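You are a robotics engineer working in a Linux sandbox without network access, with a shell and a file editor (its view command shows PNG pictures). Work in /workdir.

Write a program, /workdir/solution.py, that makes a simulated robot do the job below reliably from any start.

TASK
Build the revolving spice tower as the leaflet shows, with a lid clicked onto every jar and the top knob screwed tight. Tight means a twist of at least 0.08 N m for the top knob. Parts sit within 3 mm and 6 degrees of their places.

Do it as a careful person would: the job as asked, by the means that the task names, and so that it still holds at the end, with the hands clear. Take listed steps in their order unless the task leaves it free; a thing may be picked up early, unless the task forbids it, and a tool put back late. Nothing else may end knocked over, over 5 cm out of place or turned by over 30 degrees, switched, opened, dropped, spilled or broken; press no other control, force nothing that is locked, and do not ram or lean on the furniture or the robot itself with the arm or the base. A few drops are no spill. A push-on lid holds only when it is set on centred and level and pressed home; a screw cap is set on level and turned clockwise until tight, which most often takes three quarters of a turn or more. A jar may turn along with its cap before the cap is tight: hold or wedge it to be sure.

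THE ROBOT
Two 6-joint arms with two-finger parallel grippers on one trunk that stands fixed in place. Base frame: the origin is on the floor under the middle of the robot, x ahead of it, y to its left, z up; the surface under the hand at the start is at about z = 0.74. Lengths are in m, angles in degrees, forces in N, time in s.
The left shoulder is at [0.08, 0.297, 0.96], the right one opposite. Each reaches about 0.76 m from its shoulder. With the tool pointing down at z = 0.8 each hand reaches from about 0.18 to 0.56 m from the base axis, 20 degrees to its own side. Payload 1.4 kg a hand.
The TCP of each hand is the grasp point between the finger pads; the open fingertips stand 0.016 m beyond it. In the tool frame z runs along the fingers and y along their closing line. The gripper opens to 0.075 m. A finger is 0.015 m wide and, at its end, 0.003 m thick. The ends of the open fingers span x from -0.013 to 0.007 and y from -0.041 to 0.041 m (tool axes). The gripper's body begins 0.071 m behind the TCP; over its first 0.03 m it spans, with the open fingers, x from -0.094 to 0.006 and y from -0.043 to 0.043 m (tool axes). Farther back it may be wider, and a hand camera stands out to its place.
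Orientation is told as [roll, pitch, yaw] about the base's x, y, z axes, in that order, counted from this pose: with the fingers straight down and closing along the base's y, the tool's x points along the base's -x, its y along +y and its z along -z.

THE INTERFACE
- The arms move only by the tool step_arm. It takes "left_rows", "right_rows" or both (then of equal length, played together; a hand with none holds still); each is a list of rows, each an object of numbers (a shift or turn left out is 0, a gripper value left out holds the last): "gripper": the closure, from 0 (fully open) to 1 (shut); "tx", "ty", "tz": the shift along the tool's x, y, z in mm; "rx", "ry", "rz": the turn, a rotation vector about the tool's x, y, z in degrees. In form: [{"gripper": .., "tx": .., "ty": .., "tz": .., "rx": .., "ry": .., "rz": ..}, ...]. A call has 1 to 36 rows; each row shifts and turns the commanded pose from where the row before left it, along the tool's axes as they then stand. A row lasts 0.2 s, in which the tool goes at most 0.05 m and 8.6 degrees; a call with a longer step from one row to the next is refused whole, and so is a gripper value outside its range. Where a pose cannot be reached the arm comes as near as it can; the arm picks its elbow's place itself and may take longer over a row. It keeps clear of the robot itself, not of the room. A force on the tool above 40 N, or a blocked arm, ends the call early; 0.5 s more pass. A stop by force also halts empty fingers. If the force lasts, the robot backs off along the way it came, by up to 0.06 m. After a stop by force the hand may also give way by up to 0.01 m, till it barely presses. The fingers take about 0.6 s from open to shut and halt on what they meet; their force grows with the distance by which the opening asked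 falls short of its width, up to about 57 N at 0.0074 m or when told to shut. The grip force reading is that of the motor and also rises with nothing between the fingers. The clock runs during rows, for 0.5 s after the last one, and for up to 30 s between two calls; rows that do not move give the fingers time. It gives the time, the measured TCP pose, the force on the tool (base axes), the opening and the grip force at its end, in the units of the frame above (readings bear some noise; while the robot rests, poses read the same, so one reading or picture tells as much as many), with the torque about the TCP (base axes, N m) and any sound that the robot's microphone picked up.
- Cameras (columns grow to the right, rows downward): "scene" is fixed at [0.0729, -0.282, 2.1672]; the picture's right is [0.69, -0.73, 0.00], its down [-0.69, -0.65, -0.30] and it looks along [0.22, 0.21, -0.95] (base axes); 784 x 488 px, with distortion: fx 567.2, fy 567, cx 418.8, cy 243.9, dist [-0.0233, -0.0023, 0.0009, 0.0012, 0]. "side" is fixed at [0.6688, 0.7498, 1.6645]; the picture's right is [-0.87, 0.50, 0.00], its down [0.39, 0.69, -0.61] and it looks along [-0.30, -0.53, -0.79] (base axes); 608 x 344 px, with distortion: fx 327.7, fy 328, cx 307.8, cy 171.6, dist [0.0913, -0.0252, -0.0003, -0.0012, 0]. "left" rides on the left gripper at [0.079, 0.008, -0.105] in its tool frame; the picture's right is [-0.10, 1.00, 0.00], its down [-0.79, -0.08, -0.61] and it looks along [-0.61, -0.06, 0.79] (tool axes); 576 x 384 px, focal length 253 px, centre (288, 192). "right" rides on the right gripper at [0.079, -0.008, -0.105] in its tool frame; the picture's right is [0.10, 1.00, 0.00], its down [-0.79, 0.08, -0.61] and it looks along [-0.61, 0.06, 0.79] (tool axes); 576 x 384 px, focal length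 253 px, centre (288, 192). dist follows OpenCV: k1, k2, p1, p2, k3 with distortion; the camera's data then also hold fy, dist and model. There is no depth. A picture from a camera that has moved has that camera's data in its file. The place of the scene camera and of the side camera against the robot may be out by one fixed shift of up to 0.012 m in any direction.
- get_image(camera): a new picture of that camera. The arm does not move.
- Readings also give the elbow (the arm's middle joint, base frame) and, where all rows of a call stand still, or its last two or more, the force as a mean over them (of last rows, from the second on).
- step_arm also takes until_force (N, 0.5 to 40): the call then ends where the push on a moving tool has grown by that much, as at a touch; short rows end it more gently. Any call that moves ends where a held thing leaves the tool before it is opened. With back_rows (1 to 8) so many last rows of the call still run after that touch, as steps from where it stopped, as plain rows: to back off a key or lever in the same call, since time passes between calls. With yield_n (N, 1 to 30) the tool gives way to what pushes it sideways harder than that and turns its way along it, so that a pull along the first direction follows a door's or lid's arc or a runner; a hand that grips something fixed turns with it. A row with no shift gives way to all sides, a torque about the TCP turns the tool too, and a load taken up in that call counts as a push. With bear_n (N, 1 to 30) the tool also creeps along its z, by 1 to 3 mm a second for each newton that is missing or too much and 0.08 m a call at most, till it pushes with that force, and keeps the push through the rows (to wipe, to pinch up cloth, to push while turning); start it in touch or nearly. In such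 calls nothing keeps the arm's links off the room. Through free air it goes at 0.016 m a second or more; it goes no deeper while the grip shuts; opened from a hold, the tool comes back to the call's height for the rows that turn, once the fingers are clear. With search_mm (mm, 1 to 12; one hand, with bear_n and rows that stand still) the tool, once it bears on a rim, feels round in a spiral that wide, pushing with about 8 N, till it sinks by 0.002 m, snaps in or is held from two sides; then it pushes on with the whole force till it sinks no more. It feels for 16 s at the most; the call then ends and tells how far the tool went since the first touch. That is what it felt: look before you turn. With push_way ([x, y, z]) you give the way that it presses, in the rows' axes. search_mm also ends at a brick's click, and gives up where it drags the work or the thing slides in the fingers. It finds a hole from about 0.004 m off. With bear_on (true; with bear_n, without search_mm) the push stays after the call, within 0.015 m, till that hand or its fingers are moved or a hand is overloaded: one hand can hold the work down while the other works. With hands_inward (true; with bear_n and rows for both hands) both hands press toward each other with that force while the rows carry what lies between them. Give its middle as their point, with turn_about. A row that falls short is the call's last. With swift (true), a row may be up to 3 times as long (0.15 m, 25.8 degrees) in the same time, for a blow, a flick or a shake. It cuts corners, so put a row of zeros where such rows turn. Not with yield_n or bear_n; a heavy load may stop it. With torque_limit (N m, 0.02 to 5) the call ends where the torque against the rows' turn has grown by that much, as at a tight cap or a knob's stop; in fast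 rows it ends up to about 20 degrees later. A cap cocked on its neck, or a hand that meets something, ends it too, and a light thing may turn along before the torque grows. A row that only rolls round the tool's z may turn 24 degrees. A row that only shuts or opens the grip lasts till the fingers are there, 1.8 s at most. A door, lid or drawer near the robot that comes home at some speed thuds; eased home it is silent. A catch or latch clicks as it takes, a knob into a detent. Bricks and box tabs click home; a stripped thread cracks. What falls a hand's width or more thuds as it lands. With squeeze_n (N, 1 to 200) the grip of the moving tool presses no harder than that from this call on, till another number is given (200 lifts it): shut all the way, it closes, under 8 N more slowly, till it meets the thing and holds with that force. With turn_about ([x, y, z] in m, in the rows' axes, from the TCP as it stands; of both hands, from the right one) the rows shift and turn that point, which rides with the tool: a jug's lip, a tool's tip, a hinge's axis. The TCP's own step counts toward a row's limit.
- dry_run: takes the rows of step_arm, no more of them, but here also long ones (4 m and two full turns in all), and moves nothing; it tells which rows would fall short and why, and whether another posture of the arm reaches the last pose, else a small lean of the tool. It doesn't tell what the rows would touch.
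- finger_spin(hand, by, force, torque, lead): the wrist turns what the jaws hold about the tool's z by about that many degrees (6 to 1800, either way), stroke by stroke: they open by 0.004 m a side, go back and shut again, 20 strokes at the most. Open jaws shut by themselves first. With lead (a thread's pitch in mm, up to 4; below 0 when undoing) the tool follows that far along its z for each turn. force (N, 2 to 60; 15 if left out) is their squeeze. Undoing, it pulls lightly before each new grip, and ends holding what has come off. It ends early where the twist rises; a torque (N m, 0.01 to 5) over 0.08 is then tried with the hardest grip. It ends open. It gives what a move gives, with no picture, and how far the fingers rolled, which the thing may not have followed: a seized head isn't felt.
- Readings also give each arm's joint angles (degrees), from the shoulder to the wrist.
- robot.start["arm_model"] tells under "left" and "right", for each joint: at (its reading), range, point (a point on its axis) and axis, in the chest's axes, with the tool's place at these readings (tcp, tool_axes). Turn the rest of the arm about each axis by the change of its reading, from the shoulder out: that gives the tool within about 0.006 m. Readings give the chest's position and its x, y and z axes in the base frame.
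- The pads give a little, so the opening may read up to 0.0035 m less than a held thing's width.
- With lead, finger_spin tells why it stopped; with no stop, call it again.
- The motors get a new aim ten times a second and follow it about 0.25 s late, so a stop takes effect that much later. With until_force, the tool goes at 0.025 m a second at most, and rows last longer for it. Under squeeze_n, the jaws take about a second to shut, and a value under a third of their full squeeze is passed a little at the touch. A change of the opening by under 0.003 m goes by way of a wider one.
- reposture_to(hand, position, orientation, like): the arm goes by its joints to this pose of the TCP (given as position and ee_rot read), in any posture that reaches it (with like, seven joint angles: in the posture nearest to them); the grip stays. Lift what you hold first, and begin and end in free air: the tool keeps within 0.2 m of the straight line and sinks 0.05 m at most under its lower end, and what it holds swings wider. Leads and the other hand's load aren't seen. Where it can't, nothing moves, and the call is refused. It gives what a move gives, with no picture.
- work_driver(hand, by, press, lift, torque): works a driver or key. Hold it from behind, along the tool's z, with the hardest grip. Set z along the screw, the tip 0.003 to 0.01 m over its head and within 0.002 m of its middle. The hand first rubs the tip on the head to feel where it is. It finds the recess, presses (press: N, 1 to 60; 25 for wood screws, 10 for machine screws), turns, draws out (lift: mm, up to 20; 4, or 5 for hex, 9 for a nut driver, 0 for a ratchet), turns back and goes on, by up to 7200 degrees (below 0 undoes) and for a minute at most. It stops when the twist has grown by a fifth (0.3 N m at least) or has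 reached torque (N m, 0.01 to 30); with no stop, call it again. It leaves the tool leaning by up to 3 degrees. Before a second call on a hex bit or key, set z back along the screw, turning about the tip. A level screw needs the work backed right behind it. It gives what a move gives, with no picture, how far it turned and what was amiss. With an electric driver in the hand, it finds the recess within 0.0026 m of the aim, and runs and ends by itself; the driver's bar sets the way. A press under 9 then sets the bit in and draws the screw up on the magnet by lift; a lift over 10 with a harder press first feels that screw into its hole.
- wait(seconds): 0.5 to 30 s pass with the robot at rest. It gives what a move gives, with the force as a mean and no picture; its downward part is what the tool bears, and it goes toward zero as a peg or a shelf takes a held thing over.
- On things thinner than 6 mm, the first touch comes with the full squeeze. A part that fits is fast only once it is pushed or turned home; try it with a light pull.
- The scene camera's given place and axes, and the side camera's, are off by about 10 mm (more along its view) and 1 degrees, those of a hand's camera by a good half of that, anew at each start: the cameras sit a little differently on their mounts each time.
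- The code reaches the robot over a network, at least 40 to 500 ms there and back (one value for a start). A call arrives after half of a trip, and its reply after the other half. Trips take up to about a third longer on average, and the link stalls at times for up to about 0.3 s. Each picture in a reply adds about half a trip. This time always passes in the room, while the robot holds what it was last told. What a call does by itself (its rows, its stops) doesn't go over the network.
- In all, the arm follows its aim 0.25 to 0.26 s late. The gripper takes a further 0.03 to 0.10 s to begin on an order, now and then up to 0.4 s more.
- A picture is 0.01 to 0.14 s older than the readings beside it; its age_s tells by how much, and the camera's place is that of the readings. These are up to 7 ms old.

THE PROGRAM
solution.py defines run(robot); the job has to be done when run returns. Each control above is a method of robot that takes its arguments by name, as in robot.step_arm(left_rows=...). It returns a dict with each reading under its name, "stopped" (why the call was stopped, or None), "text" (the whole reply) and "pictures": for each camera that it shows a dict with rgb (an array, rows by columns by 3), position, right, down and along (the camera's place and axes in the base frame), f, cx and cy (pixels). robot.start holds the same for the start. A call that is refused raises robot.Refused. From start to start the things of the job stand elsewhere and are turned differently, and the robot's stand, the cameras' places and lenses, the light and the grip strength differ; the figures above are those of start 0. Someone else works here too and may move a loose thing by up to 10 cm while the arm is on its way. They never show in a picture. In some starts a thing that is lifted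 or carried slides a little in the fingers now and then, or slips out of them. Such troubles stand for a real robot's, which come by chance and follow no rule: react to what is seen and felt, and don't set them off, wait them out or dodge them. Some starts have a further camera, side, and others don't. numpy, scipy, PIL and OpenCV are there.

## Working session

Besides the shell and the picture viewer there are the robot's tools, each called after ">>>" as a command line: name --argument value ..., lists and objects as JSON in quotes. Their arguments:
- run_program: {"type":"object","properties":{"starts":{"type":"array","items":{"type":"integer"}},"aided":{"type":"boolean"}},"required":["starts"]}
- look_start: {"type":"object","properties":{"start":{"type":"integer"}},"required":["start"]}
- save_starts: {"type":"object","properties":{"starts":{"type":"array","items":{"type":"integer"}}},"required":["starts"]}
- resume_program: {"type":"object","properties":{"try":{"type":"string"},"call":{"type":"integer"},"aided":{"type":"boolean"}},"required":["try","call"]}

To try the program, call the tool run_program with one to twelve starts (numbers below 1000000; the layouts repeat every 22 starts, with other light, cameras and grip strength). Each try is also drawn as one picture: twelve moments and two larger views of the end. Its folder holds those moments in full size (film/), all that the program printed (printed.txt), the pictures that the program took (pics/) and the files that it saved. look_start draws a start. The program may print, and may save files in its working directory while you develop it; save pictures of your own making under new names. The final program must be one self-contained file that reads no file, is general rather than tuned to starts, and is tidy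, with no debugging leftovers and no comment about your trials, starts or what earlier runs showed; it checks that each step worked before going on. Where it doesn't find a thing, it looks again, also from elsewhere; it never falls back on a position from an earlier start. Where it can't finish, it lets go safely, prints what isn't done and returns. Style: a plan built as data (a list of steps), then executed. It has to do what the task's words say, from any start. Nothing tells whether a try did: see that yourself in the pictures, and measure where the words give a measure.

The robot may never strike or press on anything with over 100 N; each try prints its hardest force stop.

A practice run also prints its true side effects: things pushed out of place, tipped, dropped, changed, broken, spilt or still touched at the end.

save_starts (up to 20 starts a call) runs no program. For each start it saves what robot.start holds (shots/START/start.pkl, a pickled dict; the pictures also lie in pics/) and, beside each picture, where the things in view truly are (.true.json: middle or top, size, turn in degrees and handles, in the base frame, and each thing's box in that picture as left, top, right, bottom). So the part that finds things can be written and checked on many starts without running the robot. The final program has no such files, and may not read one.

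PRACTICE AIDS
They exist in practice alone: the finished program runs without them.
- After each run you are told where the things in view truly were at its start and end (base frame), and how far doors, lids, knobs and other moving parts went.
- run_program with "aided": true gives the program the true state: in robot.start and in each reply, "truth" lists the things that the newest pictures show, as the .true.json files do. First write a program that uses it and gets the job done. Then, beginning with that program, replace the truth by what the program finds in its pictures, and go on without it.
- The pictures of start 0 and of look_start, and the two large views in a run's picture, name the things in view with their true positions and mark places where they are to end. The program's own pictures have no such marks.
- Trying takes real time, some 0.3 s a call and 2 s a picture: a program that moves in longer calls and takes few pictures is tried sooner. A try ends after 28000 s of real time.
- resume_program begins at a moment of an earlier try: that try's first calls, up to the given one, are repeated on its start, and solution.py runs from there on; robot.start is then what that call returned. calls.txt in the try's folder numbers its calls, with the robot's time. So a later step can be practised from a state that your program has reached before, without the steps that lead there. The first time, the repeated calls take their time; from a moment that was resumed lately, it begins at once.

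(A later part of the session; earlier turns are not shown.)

```bash
cd /workdir && cat src/handling.py src/tower.py
```

```text
# ---------------------------------------------------------------- taking parts up and putting them down

WEIGHTS = {LARGE_CAROUSEL: 0.7, SMALL_CAROUSEL: 0.6, LARGE_JAR: 0.4, SMALL_JAR: 0.3}


def pick(bench, part, reach):
    """Takes a part up, after a look that it is still there."""
    arm, expected = reach.arm, part.T
    bench.go(arm, arm.joints(reach.above))
    arm.fingers(reach.gap)
    bench.see_loose(arm, part)
    T = part.T @ inverse(expected) @ reach.T
    arm.descend(T, (0.003, 0.002))
    if LEAN(T) > 56: SNAP(bench.look(arm), [part], 'far')
    arm.hold = inverse(arm.T) @ part.T
    arm.hold[1, 3] = (inverse(T) @ part.T)[1, 3]
    arm.fingers(0)
    arm.held, arm.width = part, reach.grasp.width
    DEBUG("grip", arm.gap * 1e3, arm.width * 1e3)
    if not holds(arm):
        SNAP(bench.look(arm), [part], 'missed')
        arm.mishaps.append(T)
        arm.fingers(reach.gap)
        arm.glide(reach.above)
        lose(bench, arm)
        raise Trouble(f"the fingers missed the {part.shape.name}")
    arm.lag.carry(WEIGHTS.get(part.shape, 0.1))
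    arm.glide(reach.above)
    bench.see_held(arm)


def holds(arm):
    return -0.0055 < arm.gap - arm.width < 0.004


def lose(bench, arm):
    bench.forget(arm.held)
    arm.held = None
    arm.lag.carry(0)


def let_go(reach):
    """Opens the fingers without a jerk and draws them off upward."""
    arm = reach.arm
    arm.lag.carry(0)
    arm.bear()
    arm.held.T, arm.held = arm.T @ arm.hold, None
    arm.fingers(reach.gap)
    arm.glide(shifted(arm.T, (reach.above - reach.T)[:3, 3]), 0.01)


def present_grasp(arm):
    return [Grasp(inverse(arm.hold), arm.width)]


def put_down(bench, reach):
    """Rests the held part on the bench."""
    arm, part = reach.arm, reach.arm.held
    bench.go(arm, arm.joints(reach.above))
    bench.see_held(arm)
    T = reach.place @ present_grasp(arm)[0].T
    arm.descend(shifted(T, UP * 0.004), (0.005, 0.004))
    arm.feel(arm.T, shifted(T, -UP * 0.0015), 0.002)
    let_go(reach)
    shift = (part.middle - Part(part.shape, reach.place).middle) * (1, 1, 0)
    spin = upright(inverse(reach.place) @ part.T)[:3, :3]
    part.T = shifted(reach.place @ pose(spin), shift)
    bench.see_loose(arm, part)


def resting_poses(bench, part, lying):
    """Poses in which a part may wait on the bench: standing and, if asked, on its side."""
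    spots, shape = bench.free_spots(part, 14), part.shape
    poses = [pose(None, spot) for spot in spots]
    if lying:
        turns = [rot_z(angle) @ rot_y(math.pi / 2) for angle in np.radians(np.arange(0, 360, 30))]
        poses += [pose(R, spot + UP * shape.radius - R[:, 2] * shape.height / 2) for spot in spots[:8] for R in turns]
    return poses


def put_aside(bench, arm):
    """Rests the held part wherever that is easiest."""
    part = arm.held
    for lying in (False, True):
        if reach := easiest([Stop(arm, bench.space(part), place, present_grasp(arm), straight_up(part.shape))
                             for place in resting_poses(bench, part, lying)]):
            return put_down(bench, reach)
    raise Trouble(f"there is no place to put the {part.shape.name} down")


def berth(tower, arm, part, way, options, may_turn):
    """The seat on the tower that is next for a part, as the carousel will stand by then, and the stop there."""
    seat, turn = tower.nearest_seat(part.shape, arm)
    foot = tower.foot.T @ pose(rot_z(turn * may_turn))
    space = Space(tower.bench.site, [other for other in tower.bench.loose() if other is not part]
                  + [Part(other.shape, foot @ other.seat) for other in tower.built()])
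    extra = 0 if part.shape in ROD_SEATS else 3 * SPIN_ANGLES ** 2 + 1.0 * bool(turn * may_turn)
    return seat, Stop(arm, space, foot @ seat, options, way, extra)


def plan_carries(tower, part, T, way, with_rests):
    bench, options = tower.bench, grasps(part.shape)
    space, up = bench.space(part), straight_up(part.shape)
    by_pocket = np.array([abs(grasp.T[0, 3]) > 0.03 for grasp in options])
    off_pocket = np.where(np.outer(by_pocket, np.abs(np.sin(2 * SPIN_ANGLES)) > 0.01), np.inf, 0)
    overhang = np.array([[apply(grasp.T, PAD)[2] - part.shape.height / 2] for grasp in options]) * math.hypot(*T[:2, 2])
    places = resting_poses(bench, part, part.axis[2] < 0.7) if with_rests else []
    stops = [[Stop(arm, space, T, options, up, off_pocket + (overhang / 0.012) ** 2),
              *(Stop(arm, space, place, options, up, 1.0 - place[2, 2]) for place in places),
              berth(tower, arm, part, way, options, True)[1]] for arm in bench.arms.values()]
    return cheapest_carries(list(zip(*stops)))


def fetch(tower, shape, way):
    """Gets a part into a hand that can build it in, putting it down in between where one grasp will not do."""
    bench = tower.bench
    for _ in range(12):
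        if bench.traces or not bench.loose(shape):
            bench.search()
        if not bench.loose(shape):
            raise Trouble(f"a {shape.name} is not to be seen")
        for part in bench.loose(shape):
            bench.site.settle(part)
        for with_rests in (False, True):
            plans = [(*plan, part, T) for part in bench.loose(shape) for T in part.readings()
                     if (plan := plan_carries(tower, part, T, way, with_rests))]
            if plans and min(plan[0] for plan in plans) < 7.5:
                break
        if not plans:
            draw_near(bench, bench.loose(shape)[0])
            continue
        cost, carries, part, part.T = min(plans, key=lambda plan: plan[0] + 0.5 * (plan[1][0][0].arm is not bench.out))
        DEBUG("plan", shape.name, part.place, part.axis, cost, [(a.arm.hand, LEAN(a.grasp.T), LEAN(a.T), LEAN(b.T)) for a, b in carries])
        take, put = carries[0]
        if len(carries) > 1:
            pick(bench, part, take)
            put_down(bench, put)
        elif turn := tower.nearest_seat(shape, take.arm)[1]:
            tower.revolve(turn)
        else:
            pick(bench, part, take)
            return take.arm
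    raise Trouble(f"no {shape.name} can be brought into a hand")


def touch(bench, part, point, stroke=np.zeros(3)):
    """Sets the shut fingertips on a point of a part's top, from where they are free to make a stroke."""
    way = [(shift, np.eye(4)) for shift in (0, stroke, stroke + UP * 0.03, UP * 0.03)]
    reach = easiest([Stop(arm, bench.space(part), pose(None, point), touches(), way, 0.6 * (arm is not bench.out))
                     for arm in bench.arms.values()])
    if reach is None:
        raise Trouble(f"the {part.shape.name} is out of reach")
    DEBUG("touch", part.shape.name, reach.arm.hand, np.degrees(reach.arm.joints(reach.T)).round())
    bench.go(reach.arm, reach.arm.joints(reach.above))
    reach.arm.fingers(0)
    reach.arm.descend(shifted(reach.T, UP * 0.002), (0.003, 0.003))
    return reach


def draw_near(bench, part):
    """Drags a lid that lies too far off by its top, and then looks where it has got to."""
    inward = unit(min((shoulder(hand) - part.place for hand in SIDE), key=np.linalg.norm) * (1, 1, 0))
    point = part.place + part.axis * part.shape.height + inward * part.shape.radius / 3
    reach = touch(bench, part, point, inward * 0.04)
    arm = reach.arm
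    bench.forget(part)
    arm.follow([arm.joints(reach.T)] * 2, down=3)
    SNAP(bench.look(arm), [part], "drag")
    arm.follow(arm.line(reach.T, reach.poses[1], 0.003), down=3)
    SNAP(bench.look(arm), [part], "drag")
    arm.bear()
    arm.glide(reach.poses[2])

# ---------------------------------------------------------------- the tower

POCKET_FLOOR, POCKET_DEPTH, LID_DEPTH = 0.004, 0.011, 0.0075
ROD_SHOULDER, ROD_TOP = 0.168, 0.178
ROD_SEATS = {LARGE_CAROUSEL: 0.018, SPACER: 0.048, SMALL_CAROUSEL: 0.103, KNOB: ROD_SHOULDER}
JARS = {LARGE_LID: LARGE_JAR, SMALL_LID: SMALL_JAR}


class Tower:
    """What is built so far, taken as one body that turns with its top carousel."""

    def __init__(self, bench):
        self.bench, self.confirmed = bench, False

    def built(self, *shapes):
        return [part for part in self.bench.parts if part.seat is not None and (not shapes or part.shape in shapes)]

    @property
    def foot(self):
        return self.built(FOOT)[0]

    @property
    def tier(self):
        return max(self.built(FOOT, LARGE_CAROUSEL, SMALL_CAROUSEL), key=lambda part: part.seat[2, 3])

    @property
    def riders(self):
        """The jars and lids of the top carousel."""
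        floor = self.tier.seat[2, 3]
        return [part for part in self.built(*JARS, *JARS.values()) if part.seat[2, 3] > floor]

    def found(self):
        """Takes the foot, where it stands, for the tower's first part."""
        if self.bench.missing():
            self.bench.search()
        if not self.bench.loose(FOOT):
            raise Trouble("the foot is not to be seen")
        self.bench.loose(FOOT)[0].seat = np.eye(4)

    def stand(self, T):
        for part in self.built():
            part.T = T @ part.seat

    def add(self, part, seat):
        """Books a part as built in; a carousel keeps the turn that it has."""
        spin = upright(inverse(self.foot.T) @ part.T)[:3, :3] if len(part.shape.pockets) else seat[:3, :3]
        part.seat = pose(spin, seat[:3, 3])
        self.stand(self.foot.T)
        self.confirmed = False

    def free_seats(self, shape):
        """The poses on the foot where such a part is still wanted; off the rod, x points to the rod."""
        if shape in ROD_SEATS:
            return [pose(None, UP * ROD_SEATS[shape])]
        if shape in JARS:
            seats = [shifted(jar.seat, UP * (jar.shape.height - LID_DEPTH)) for jar in self.built(JARS[shape])]
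        else:
            seats = [self.tier.seat @ pose(rot_z(math.atan2(-y, -x)), (x, y, POCKET_FLOOR))
                     for x, y in self.tier.shape.pockets[:, :2]]
        return [seat for seat in seats if all(np.abs(seat - part.seat)[:3, 3].max() > 0.01 for part in self.built(shape))]

    def angle(self, place, arm):
        """The angle about the rod from where an arm's shoulder is to a place."""
        x, y, _ = place - self.foot.place
        return wrapped(math.atan2(-y, -x) - bearing(arm.hand, self.foot.place))

    def nearest_seat(self, shape, arm):
        """The free seat that faces an arm most, and the turn of the carousel that it still needs, if any."""
        turn, seat = min(((-self.angle(apply(self.foot.T, seat[:3, 3]), arm), seat) for seat in self.free_seats(shape)),
                         key=lambda option: abs(option[0]))
        return seat, turn if self.riders and shape not in ROD_SEATS and abs(turn) > math.radians(20) else 0.0

    def likeness(self, view, parts, shifts=np.zeros((1, 3))):
        weights = [math.sqrt(len(open_edges(view, part, self.bench.parts)[0])) + 1e-6 for part in parts]
        return np.average([match(part, [view], self.bench.parts, shifts) for part in parts], 0, weights)

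    def see(self, view, span=0.009, swing=12):
        """Corrects the tower's place and turn by a view, if that shows it plainly, and tells whether it does.

        It is sought within span metres and swing degrees; the bare rod tells only how far aside it stands.
        """
        DUMP(self.bench, "tower", view)
        foot, before, others = self.foot, self.foot.T, self.bench.parts
        borne = [part for part in (self.tier, *self.riders) if part is not foot]
        broad = sum((np.hypot(*(apply(part.seat, open_edges(view, part, others)[0])[:, :2].T)) > 0.02).sum()
                    for part in (foot, *borne)) > 60
        turning = broad and bool(borne)
        axes = rot_z(math.atan2(*(foot.place - view.eye)[1::-1]))
        shifts = np.unique(level_shifts(span, max(0.0015, span / 40)) * (broad, 1, 1), axis=0) @ axes.T
        level = pose(upright(foot.T)[:3, :3], (*self.tier.place[:2], self.bench.site.ground(foot.place)))
        guesses = []
        for turn in np.radians(np.arange(-swing, swing + 1, 4) if turning else [0]):
            self.stand(level @ pose(rot_z(turn)))
            scores = self.likeness(view, [foot, *borne], shifts) - 0.03 * np.linalg.norm(shifts, axis=1) / span
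            guesses.append((scores.max() - 0.05 * abs(turn), shifted(foot.T, shifts[scores.argmax()])))
        self.stand(max(guesses, key=lambda guess: guess[0])[1])
        slack = (0.003, 0.003, 0.001, 0.003, 0.003, 0.1 if turning else FIRM) if broad else (FIRM, 0.003, 0.001, FIRM, FIRM, FIRM)
        fit_pose(foot, [view], others, slack, (5, 4, 3, 2.5), pose(axes, self.tier.place), borne)
        self.stand(foot.T)
        score = self.likeness(view, [foot, *borne])[0]
        DEBUG("tower" if broad else "rod", score, (difference(foot.T, before).reshape(2, 3) @ axes * [[1e3], [57.3]]).ravel().round(1)[[0, 1, 2, 5]])
        if score < .45: SNAP(view, [foot, *borne], "tower")
        if score < FAINT:
            self.stand(before)
        return score >= FAINT

    def confirm(self, view):
        """Makes sure of the tower's place by a view or, failing that, from overhead with the arms out of the way."""
        if not self.see(view) and not self.confirmed:
            self.bench.park()
            view = self.bench.look_down()
            self.see(view, 0.12, 0)
            self.see(view, swing=44)
            self.confirmed = True
            raise Trouble("the tower did not show where it was")

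    def sweep(self, arm, turn, extra):
        """The stop for shut fingertips that lead the top carousel round by its plate, between two pockets."""
        tier, back = self.tier, pose(None, (-0.025, 0, 0.04))
        tips = [Grasp(shifted(tip.T, (0.011 - tier.shape.radius, 0, POCKET_FLOOR)), 0.0)
                for tip in touches() if abs(tip.T[2, 1]) < 0.01 and tip.T[0, 2] > 0.45]
        turns = [pose(rot_z(angle)) for angle in np.linspace(0, turn, 3 + int(abs(turn) / 0.1))]
        return Stop(arm, self.bench.space(tier, *self.riders), tier.T, tips, [(0, T) for T in (back, *turns, turns[-1] @ back)],
                    np.where(np.abs(np.cos(2 * SPIN_ANGLES)) > 0.01, np.inf, extra))

    def revolve(self, turn):
        """Turns the top carousel by this angle, or by as much of it as one sweep can."""
        bench = self.bench
        swings = {float(np.clip(turn, -limit, limit)) for limit in np.radians([110, 60, 35])}
        reach = easiest([self.sweep(arm, swing, 0.6 * (arm is not bench.out) - 2 * abs(swing))
                         for arm in bench.arms.values() for swing in swings])
        if reach is None:
            raise Trouble("no arm can turn the carousel")
        arm, (above, *poses, clear) = reach.arm, reach.poses
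        DEBUG("revolve", arm.hand, math.degrees(turn), math.degrees(difference(poses[-1], poses[0])[5]), LEAN(above))
        bench.go(arm, arm.joints(above))
        arm.fingers(FULL_GAP)
        before = self.foot.T
        self.confirm(bench.look(arm))
        arm.fingers(0)
        poses = [shifted(T, self.foot.place - before[:3, 3]) for T in poses]
        arm.glide(poses[0], 0.005)
        arm.follow([arm.joints(T) for T in (poses[0], *poses)], down=2)
        DEBUG("swept", (difference(arm.T, poses[-1])[:3] @ level_axes(arm.T) * 1e3).round(1))
        arm.bear()
        self.stand(poses[-1] @ inverse(poses[0]) @ self.foot.T)
        arm.glide(clear)
        arm.fingers(FULL_GAP)
        self.see(bench.look(arm), swing=32)
```

```bash
cd /workdir && cat src/arm.py src/bench.py
```

```text
# ---------------------------------------------------------------- moving an arm

FRICTION = np.radians([0.24, 0.32, 0.32, 0.31, 0.37, 0.28])
FRICTION_BY_LOAD = np.radians([0, 0.048, 0.035, 0.03, 0.03, 0])


class Trouble(Exception):
    """A step did not go as it should."""


class Link:
    """The robot, its latest readings, and what it has heard since the list was last emptied."""

    def __init__(self, robot):
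        self.robot, self.reply, self.sounds = robot, robot.start, []

    def ask(self, control, **arguments):
        try:
            reply = getattr(self.robot, control)(**arguments)
        except self.robot.Refused as refusal:
            raise Trouble(f"the robot refused a move: {refusal}") from None
        if reply.get("heard"):
            self.sounds.append(str(reply["heard"]))
        return reply

    def call(self, control, **arguments):
        self.reply = self.ask(control, **arguments)
        return self.reply

    def picture(self, camera):
        return self.ask("get_image", camera=camera)["pictures"][camera]

    @property
    def clicked(self):
        return any(word in sound for word in ("snap", "click") for sound in self.sounds)


class Lag:
    """How far an arm's joints rest short of their aim, learnt from its moves by a Kalman filter.

    The values are a factor on each joint's friction, a steady offset for each joint, and the load in N.
    """

    DRIFT = np.r_[[0.01] * 6, [0.0005] * 6, 0]

    def __init__(self, hand):
        self.hand = hand
        self.values = np.r_[np.ones(6), np.zeros(7)]
        self.cover = np.diag(np.r_[[0.2] * 6, [0.002] * 6, 0] ** 2)

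    def terms(self, q, way):
        friction = FRICTION + FRICTION_BY_LOAD * np.abs(gravity(self.hand, q))
        return np.c_[np.diag(way * friction), np.eye(6), jacobian(self.hand, q)[2] / STIFFNESS]

    def at(self, q, way):
        return self.terms(q, way) @ self.values

    def carry(self, weight):
        self.cover[-1, :] = self.cover[:, -1] = 0
        self.values[-1], self.cover[-1, -1] = weight, (0.5 * weight) ** 2

    def learn(self, q, way, lag, telling):
        self.cover += np.diag(self.DRIFT ** 2)
        for terms, seen in zip(self.terms(q, way)[telling], lag[telling]):
            miss = seen - terms @ self.values
            gain = self.cover @ terms / (terms @ self.cover @ terms + 0.002 ** 2 + miss ** 2 / 4)
            self.values += gain * miss
            self.cover -= np.outer(gain, terms @ self.cover)


class Arm:
    """An arm, steered by the angles that its motors aim at; the aim leads each joint by its lag."""

    def __init__(self, link, hand):
        self.link, self.hand, self.gains = link, hand, 1
        self.command = read_pose(link.reply, hand)
        self.calibration = Calibration(hand, inverse(self.command) @ View(hand, link.reply["pictures"][hand]).T)
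        self.aim, self.way, self.lag = self.q, np.zeros(6), Lag(hand)
        self.held = self.hold = self.width = None
        self.mishaps = []

    @property
    def q(self):
        return read_joints(self.link.reply, self.hand)

    @property
    def gap(self):
        return self.link.reply[self.hand + "_finger_gap"]

    @property
    def T(self):
        q = self.q
        return self.calibration.tool(q, STIFFNESS * (self.aim - q))

    def joints(self, T):
        q = self.calibration.joints(T, -0.02)
        if q is None:
            raise Trouble("a pose is out of reach")
        return q

    def synchronise(self, lift=0.0):
        """Makes the robot's aim a known one, at the start and after a stopped move."""
        aim = solve_joints(self.hand, shifted(chain(self.hand, self.q)[0], UP * lift), -0.1)
        self.aim, self.way = self.q if aim is None else aim, np.zeros(6)
        T = chain(self.hand, self.aim)[0]
        turn = Rotation.from_matrix(T[:3, :3] @ rot_y(math.pi)).as_euler("xyz", degrees=True)
        try:
            self.link.call("reposture_to", hand=self.hand, position=T[:3, 3].tolist(), orientation=turn.tolist(),
                           like=np.insert(np.degrees(self.aim), 2, 0).tolist())
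        except Trouble:
            self.aim = self.q
        self.command = chain(self.hand, self.aim)[0]

    def play(self, aims):
        """Runs through these aims, a row to each, or more where the step is too long for one."""
        rows = []
        for aim in aims:
            for between in np.linspace(self.aim, aim, 2 + int(row_share(self.hand, self.aim, aim) / 0.9))[1:]:
                step = inverse(self.command) @ chain(self.hand, between)[0]
                values = np.r_[step[:3, 3] / MM, np.degrees(rotvec(step[:3, :3]))].round(1)
                rows.append(dict(zip(("tx", "ty", "tz", "rx", "ry", "rz"), values.tolist())))
                self.command = self.command @ pose(rot(np.radians(values[3:])), values[:3] * MM)
            self.aim = aim
        for first in range(0, len(rows), 36):
            reply = self.link.call("step_arm", **{self.hand + "_rows": rows[first:first + 36]})
            if reply["stopped"] or "out of reach" in reply["text"]:
                DEBUG("TEXT", [l for l in reply["text"].split("\n") if "out of reach" in l], np.degrees(self.q))
                self.mishaps.append(self.calibration.tool(self.aim))
                self.synchronise(0.003)
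                raise Trouble(f"the {self.hand} arm was stopped: {reply['stopped'] or 'out of reach'}")

    def fingers(self, gap, squeeze=200):
        rows = [{"gripper": float(np.clip(1 - gap / FULL_GAP, 0, 1))}]
        if self.link.call("step_arm", squeeze_n=squeeze, **{self.hand + "_rows": rows})["stopped"]:
            self.synchronise()

    def follow(self, path, press=0.0, down=0.0):
        """Leads the joints along a path; press is added to their aims, and the tool bears down by so many N."""
        aims, turning = [], self.q
        for q in [*path, path[-1]]:
            moving = np.abs(q - turning) > 0.001
            self.way = np.where(moving, np.sign(q - turning), self.way)
            turning = np.where(moving, q, turning)
            aims.append(q + self.lag.at(q, self.way) + press - down * jacobian(self.hand, q)[2] / STIFFNESS)
        self.play(aims)

    def fly(self, path):
        """Follows a path through free air, and learns from where the joints come to rest."""
        before = self.q
        self.follow(path)
        q = self.q
        self.lag.learn(q, self.way, self.aim - q, (q - before) * self.way > 0.005)
        LAG(self, before)

    def travel(self, corners, pace=0.8):
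        """Goes through these joint angles, easing in and out of each leg."""
        path = []
        for a, b in zip([self.q, *corners], corners):
            count = math.ceil(1.25 * row_share(self.hand, a, b, 6) / pace) + 1
            time = np.linspace(0, 1, count + 1)[1:]
            path += list(a + np.outer(0.55 * time + 0.45 * (1 - np.cos(np.pi * time)) / 2, b - a))
        self.fly(path)

    def line(self, start, end, step):
        """Joint angles along the straight way between two tool poses."""
        twist = difference(end, start)
        count = math.ceil(max(np.linalg.norm(twist[:3]), 0.08 * np.linalg.norm(twist[3:]), 1e-6) / step)
        return [self.joints(nudged(start, twist * k / count)) for k in range(1, count + 1)]

    def glide(self, T, step=0.008):
        self.fly(self.line(self.T, T, step))

    def descend(self, T, tolerance, point=PAD, tries=4):
        """Comes down onto T, anew till this point of the tool is within tolerance (level, upward) of its place."""
        log = []
        for _ in range(tries):
            if apply(self.T, point)[2] < apply(T, point)[2] + 0.008:
                self.glide(shifted(T, UP * 0.014))
            self.glide(T, np.clip(np.linalg.norm(difference(T, self.T)[:3]) / 6, 0.003, 0.007))
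            miss = apply(self.T, point) - apply(T, point)
            log.append((miss @ level_axes(T) * 1e3).round(1).tolist())
            if np.linalg.norm(miss[:2]) < tolerance[0] and abs(miss[2]) < tolerance[1]:
                break
        DEBUG("descend", log)
        if np.linalg.norm(miss) > 0.009:
            self.mishaps.append(T)
            self.bear()
            raise Trouble(f"something is in the way of the {self.hand} hand")

    def feel(self, start, end, step, sway=0.0):
        """Goes from start to end in touch with something, circling by sway so that nothing sticks."""
        twist = difference(end, start)
        count = math.ceil(np.linalg.norm(twist[:3]) / step + 1e-6)
        poses = [shifted(nudged(start, twist * k / count), sway * (k < count) * rot_z(k * math.pi / 3)[0])
                 for k in range(1, count + 1)]
        self.follow([self.joints(T) for T in poses])

    def bear(self, press=0.0, rows=2):
        """Aims by press beyond where the joints are; with none, it takes the strain out of the arm."""
        self.way = np.zeros(6)
        self.play(np.linspace(self.aim, self.q + self.lag.at(self.q, self.way) + press, rows + 1)[1:])

    def press(self, point, forces):
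        """Bears down on a point, ever harder, till something clicks."""
        way = unit(-UP + 0.25 * self.T[:3, 2] * (1, 1, 0))
        for force in forces:
            if self.link.clicked or np.linalg.norm(apply(self.T, PAD) - point) > 0.02:
                break
            self.bear(self.pushing(point, way * force), 3)
            DEBUG("press", force, (apply(self.T, PAD) - point) @ level_axes(self.T) * 1e3, self.link.sounds)
        self.bear()

    def rates(self, point):
        """How a point that rides with the tool shifts and turns with each joint."""
        q = self.q
        J = jacobian(self.hand, q + self.calibration.values[:6])
        J[:3] += np.cross(J[3:].T, point - self.T[:3, 3]).T
        return J

    def pushing(self, point, force):
        """The press with which the hand bears on a point with this force."""
        return self.rates(point)[:3].T @ force / STIFFNESS

    def swinging(self, point, shift):
        """The turn of the soft wrist joints alone that moves a point by this shift, seen from above."""
        return np.r_[0, 0, 0, np.linalg.solve(self.rates(point)[:2, 3:5], shift[:2]), 0]

    def look(self):
        view = View(self.hand, self.link.picture(self.hand), self.gains)
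        view.q = self.q
        view.drive = STIFFNESS * (self.aim - view.q)
        view.T = self.T @ self.calibration.mount
        return view


def level_axes(T):
    """Ahead, to the left and up, as the columns of a matrix, for a tool whose fingers close about level."""
    return rot_z(math.atan2(-T[0, 1], T[1, 1]))


def row_share(hand, a, b, pieces=1):
    """How many of the longest rows the way between two sets of joint angles takes."""
    poses = [chain(hand, q)[0] for q in np.linspace(a, b, pieces + 1)]
    twists = np.array([difference(after, before) for before, after in zip(poses, poses[1:])])
    return pieces * max(np.linalg.norm(twists[:, :3], axis=1).max() / 0.05,
                        np.linalg.norm(twists[:, 3:], axis=1).max() / math.radians(8.6))

# ---------------------------------------------------------------- the bench and what lies on it

# Places to look at: ahead of the mat's middle, to the arm's own side, and the turn of the view in degrees.
SURVEY = ((-0.18, 0.46, 20), (0.02, 0.48, -20), (0.2, 0.38, 10), (0.12, 0.18, -20),
          (-0.02, 0.25, 25), (-0.19, 0.27, -20), (-0.19, 0.06, 15), (0.02, 0.0, 0))
TOWER_ROOM = Shape("room for the tower", "brown", 0, [(0, 0, 130, 0, 0, 180)])
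FAINT = 0.36


def sight_axes(arm, ray, steepness=1.0):
    """Axes of which x and y cross a line of sight, y as the fingers close; a small steepness lays x flatter."""
    closing = arm.T[:3, 1]
    depth = unit(np.cross(np.cross(closing, ray) * (1, 1, steepness), closing))
    return np.c_[np.cross(closing, depth), closing, depth]


class Bench:
    """The two arms, and what they know of the things before them."""

    def __init__(self, robot):
        self.link = Link(robot)
        self.arms = {hand: Arm(self.link, hand) for hand in SIDE}
        self.parts, self.traces = [], []
        self.site = self.overhead = self.out = None

    def space(self, *without):
        return Space(self.site, [part for part in self.parts if part not in without])

    def loose(self, shape=None):
        held = [arm.held for arm in self.arms.values()]
        return [part for part in self.parts if part.seat is None and part not in held and shape in (None, part.shape)]

    @property
    def holder(self):
        return next((arm for arm in self.arms.values() if arm.held), None)

    def missing(self):
        return [shape for shape in SHAPES for _ in range(shape.count - sum(p.shape is shape for p in self.parts))]

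    def forget(self, part):
        """Gives a part up as lost, and notes where to look for it first."""
        DEBUG("FORGET", part.shape.name, part.place)
        self.parts.remove(part)
        self.traces.append(part.place)

    @staticmethod
    def rest(arm):
        side = SIDE[arm.hand]
        return solve_joints(arm.hand, tool_pose((0.12, 0.56 * side, 1.0), math.radians(75) * side, math.radians(10)))

    def go(self, arm, q, space=None):
        """Takes an arm, with what it holds, to these joint angles; the other one makes way first."""
        if self.out not in (None, arm):
            self.park()
        self.out = arm
        balls = hand_balls(arm.hand, arm.gap)
        if arm.held:
            balls = np.vstack([balls, moved_balls(arm.hold, part_balls(arm.held.shape))])
        arm.travel((space or self.space(arm.held)).route(arm, q, balls))

    def park(self, space=None):
        if self.out:
            self.go(self.out, self.rest(self.out), space)
            self.out.synchronise()
            self.out = None

    def look(self, arm):
        view = arm.look()
        arm.calibration.cover_hand(view, arm.gap + 0.008 * bool(arm.held))
        if arm.held:
            arm.held.T = arm.T @ arm.hold
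        return view

    def look_down(self):
        picture = self.link.picture("scene")
        view = View("scene", picture, wood_gains([np.float32(picture["rgb"])]))
        view.T = (self.overhead or view).T
        return view

    def tour(self, arm, space, sights):
        """The hand's views of these places, each given with the turn from which it is seen."""
        views = []
        for place, turn in sights:
            if (q := viewpoint(arm, space, place, math.radians(turn) * SIDE[arm.hand])) is not None:
                self.go(arm, q, space)
                views.append(arm.look())
        return views

    @staticmethod
    def round_trip(arm, mat):
        return [(apply(mat.T, (ahead, aside * SIDE[arm.hand], 0)), turn) for ahead, aside, turn in SURVEY]

    def survey(self):
        """Looks the bench over from both hands, calibrates the arms on what they see and finds the parts."""
        for arm in self.arms.values():
            arm.follow(np.linspace(arm.q, self.rest(arm), 20)[1:])
            arm.synchronise(0.02)
        overhead = self.look_down()
        mat = find_mat(overhead)
        if mat is None:
            raise Trouble("the mat is not to be seen")
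        space, views = Space(Site(overhead, mat), [Part(TOWER_ROOM, mat.T)]), [overhead]
        for arm in self.arms.values():
            own = self.tour(arm, space, self.round_trip(arm, mat))
            self.park(space)
            arm.gains = wood_gains([view.image for view in own])
            arm.calibration.fit_mount(own)
            for view in own:
                view.image *= arm.gains
                view.T = arm.calibration.tool(view.q, view.drive) @ arm.calibration.mount
                arm.calibration.cover_hand(view, FULL_GAP)
            views += own
        survey = Survey(views, {hand: arm.calibration for hand, arm in self.arms.items()}, mat)
        survey.begin(overhead)
        self.site, self.overhead = Site(overhead, mat), overhead
        for view in views:
            self.site.cover_leaflet(view)
        self.parts = find_parts(self.site, views, self.missing())
        S = survey.polish({part: self.site.slack(part) for part in self.parts}, (4, 3, 2.5))
        DEBUG("survey", len(views), len(self.parts), np.median(np.abs(np.concatenate([s.misses()[0] for s in S]))))

    def search(self):
        """Looks again for the missing parts: about where they were last seen or, failing that, all over."""
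        views, traces, self.traces = [], self.traces, []
        for arm in sorted(self.arms.values(), key=lambda arm: arm is not self.out):
            sights = [(np.r_[place[:2] + shift, MAT_Z], turn) for place in traces if place[1] * SIDE[arm.hand] > 0
                      for shift, turn in (((0.03, 0), 30), ((-0.07, 0), 0), ((0.03, 0), -30))]
            if sights or not traces:
                arm.fingers(FULL_GAP)
                for view in self.tour(arm, self.space(), sights or self.round_trip(arm, self.site.mat)):
                    arm.calibration.cover_hand(view, FULL_GAP)
                    views.append(view)
        self.park()
        views.append(self.look_down())
        for view in views:
            self.site.cover_leaflet(view)
        KEEP(self, views)
        for part in self.loose():
            near = [view for view in best_views(views, part.middle) if np.linalg.norm(view.eye - part.middle) < 0.45]
            if len(near) > 1 and match(part, near, self.parts, level_shifts(0.003, MM)).max() < FAINT:
                DEBUG("not confirmed", part.shape.name, part.place)
                self.parts.remove(part)
        found = find_parts(self.site, views, self.missing(), self.parts)
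        self.parts += found
        DEBUG("search", len(views), [(p.shape.name, p.place.round(3).tolist(), p.axis.round(2).tolist()) for p in found], [s.name for s in self.missing()])

    def see_loose(self, arm, part):
        """Corrects a part's place by a close view, or gives the part up where the view does not show it."""
        view, expected = self.look(arm), part.T
        DUMP(self, "loose", view, part=self.parts.index(part))
        axes = sight_axes(arm, part.middle - view.eye, 0.15)
        line = np.arange(-7, 8) * MM
        slide_to_match(part, [view], self.parts, grid(line, line, [0]) @ axes.T)
        if len(part.shape.pockets) or abs(part.axis[2]) < 0.7:
            fit_pose(part, [view], self.parts, (0.001, 0.001, FIRM, FIRM, FIRM, 0.05))
        score = fit_pose(part, [view], self.parts, (0.002, 0.002, FIRM, FIRM, FIRM, FIRM), frame=pose(axes, part.place))
        DEBUG("hover", part.shape.name, score, (difference(part.T, expected)[:3] @ level_axes(arm.T) * 1e3).round(1))
        if score < 0.55: SNAP(view, [part], "hover")
        if score < FAINT:
            part.T = expected
            self.forget(part)
            raise Trouble(f"the {part.shape.name} is no longer where it was")

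    def see_held(self, arm):
        """Measures how the held part sits in the fingers; it may have slid or swung between them.

        A swing, or a slide along the line of sight, has to show plainly to be believed.
        """
        view, part = self.look(arm), arm.held
        DUMP(self, "held", view)
        axes, pads, others = sight_axes(arm, part.middle - view.eye), apply(arm.T, PAD), self.space(part).parts
        slides, guesses = grid(np.arange(-14, 15), [0], np.arange(-12, 13, 3)) * MM, []
        for swing in np.radians(np.arange(-60, 61, 3)):
            T = turned(part.T, pads, axes[:, 1] * swing)
            scores = match(Part(part.shape, T), [view], others, slides @ axes.T) - np.abs(slides) @ (8, 0, 25)
            scores -= 0.2 * (bool(swing) | (np.abs(slides) @ (1, 0, 2) > 0.0035))
            guesses.append((scores.max() - 0.12 * abs(swing), 0.02 if swing else 0.0015,
                            shifted(T, axes @ slides[scores.argmax()])))
        before = part.T
        _, play, part.T = max(guesses, key=lambda guess: guess[0])
        score = fit_pose(part, [view], others, (0.001, 0.0005, 0.0001, 0.003, play, 0.003), frame=pose(axes, pads))
        DEBUG("held", score, (d := difference(part.T, before).reshape(2, 3) @ level_axes(arm.T) * [[1e3], [57.3]]).ravel().round(1)[[0, 2, 4]], ERR(self, part, arm))
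        if np.abs(d).max() > 3 or score < .4: SNAP(view, [part], "slid")
        arm.hold = inverse(arm.T) @ part.T
        return view

    def free_spots(self, part, count):
        """Level places, well apart, where there is most room to put a part down."""
        mat, space = self.site.mat, self.space(part)
        spots = apply(mat.T, grid(np.arange(-0.27, 0.13, 0.02), np.arange(-0.5, 0.51, 0.02), [0]))
        spots[:, 2] = self.site.ground(spots)
        size = max(part.shape.radius, part.shape.height / 2)
        spots = spots[(np.abs(mat.depth(spots)) > size + 0.02) & (self.site.inside_table(spots) > size + 0.05)]
        room = np.min([np.linalg.norm((spots - middle)[:, :2], axis=1) - min(extent, 0.08)
                       for middle, extent in zip(space.middles, space.sizes)], 0) - size
        liking = np.minimum(room, 0.07) + 0.01 * (spots[:, 2] == MAT_Z) - 0.03 * np.hypot(spots[:, 0] - 0.4, spots[:, 1] / 2)
        chosen = []
        for spot in spots[room > 0.012][np.argsort(-liking[room > 0.012])]:
            if len(chosen) < count and all(np.linalg.norm(spot - other) > 0.07 for other in chosen):
                chosen.append(spot)
        return chosen
```

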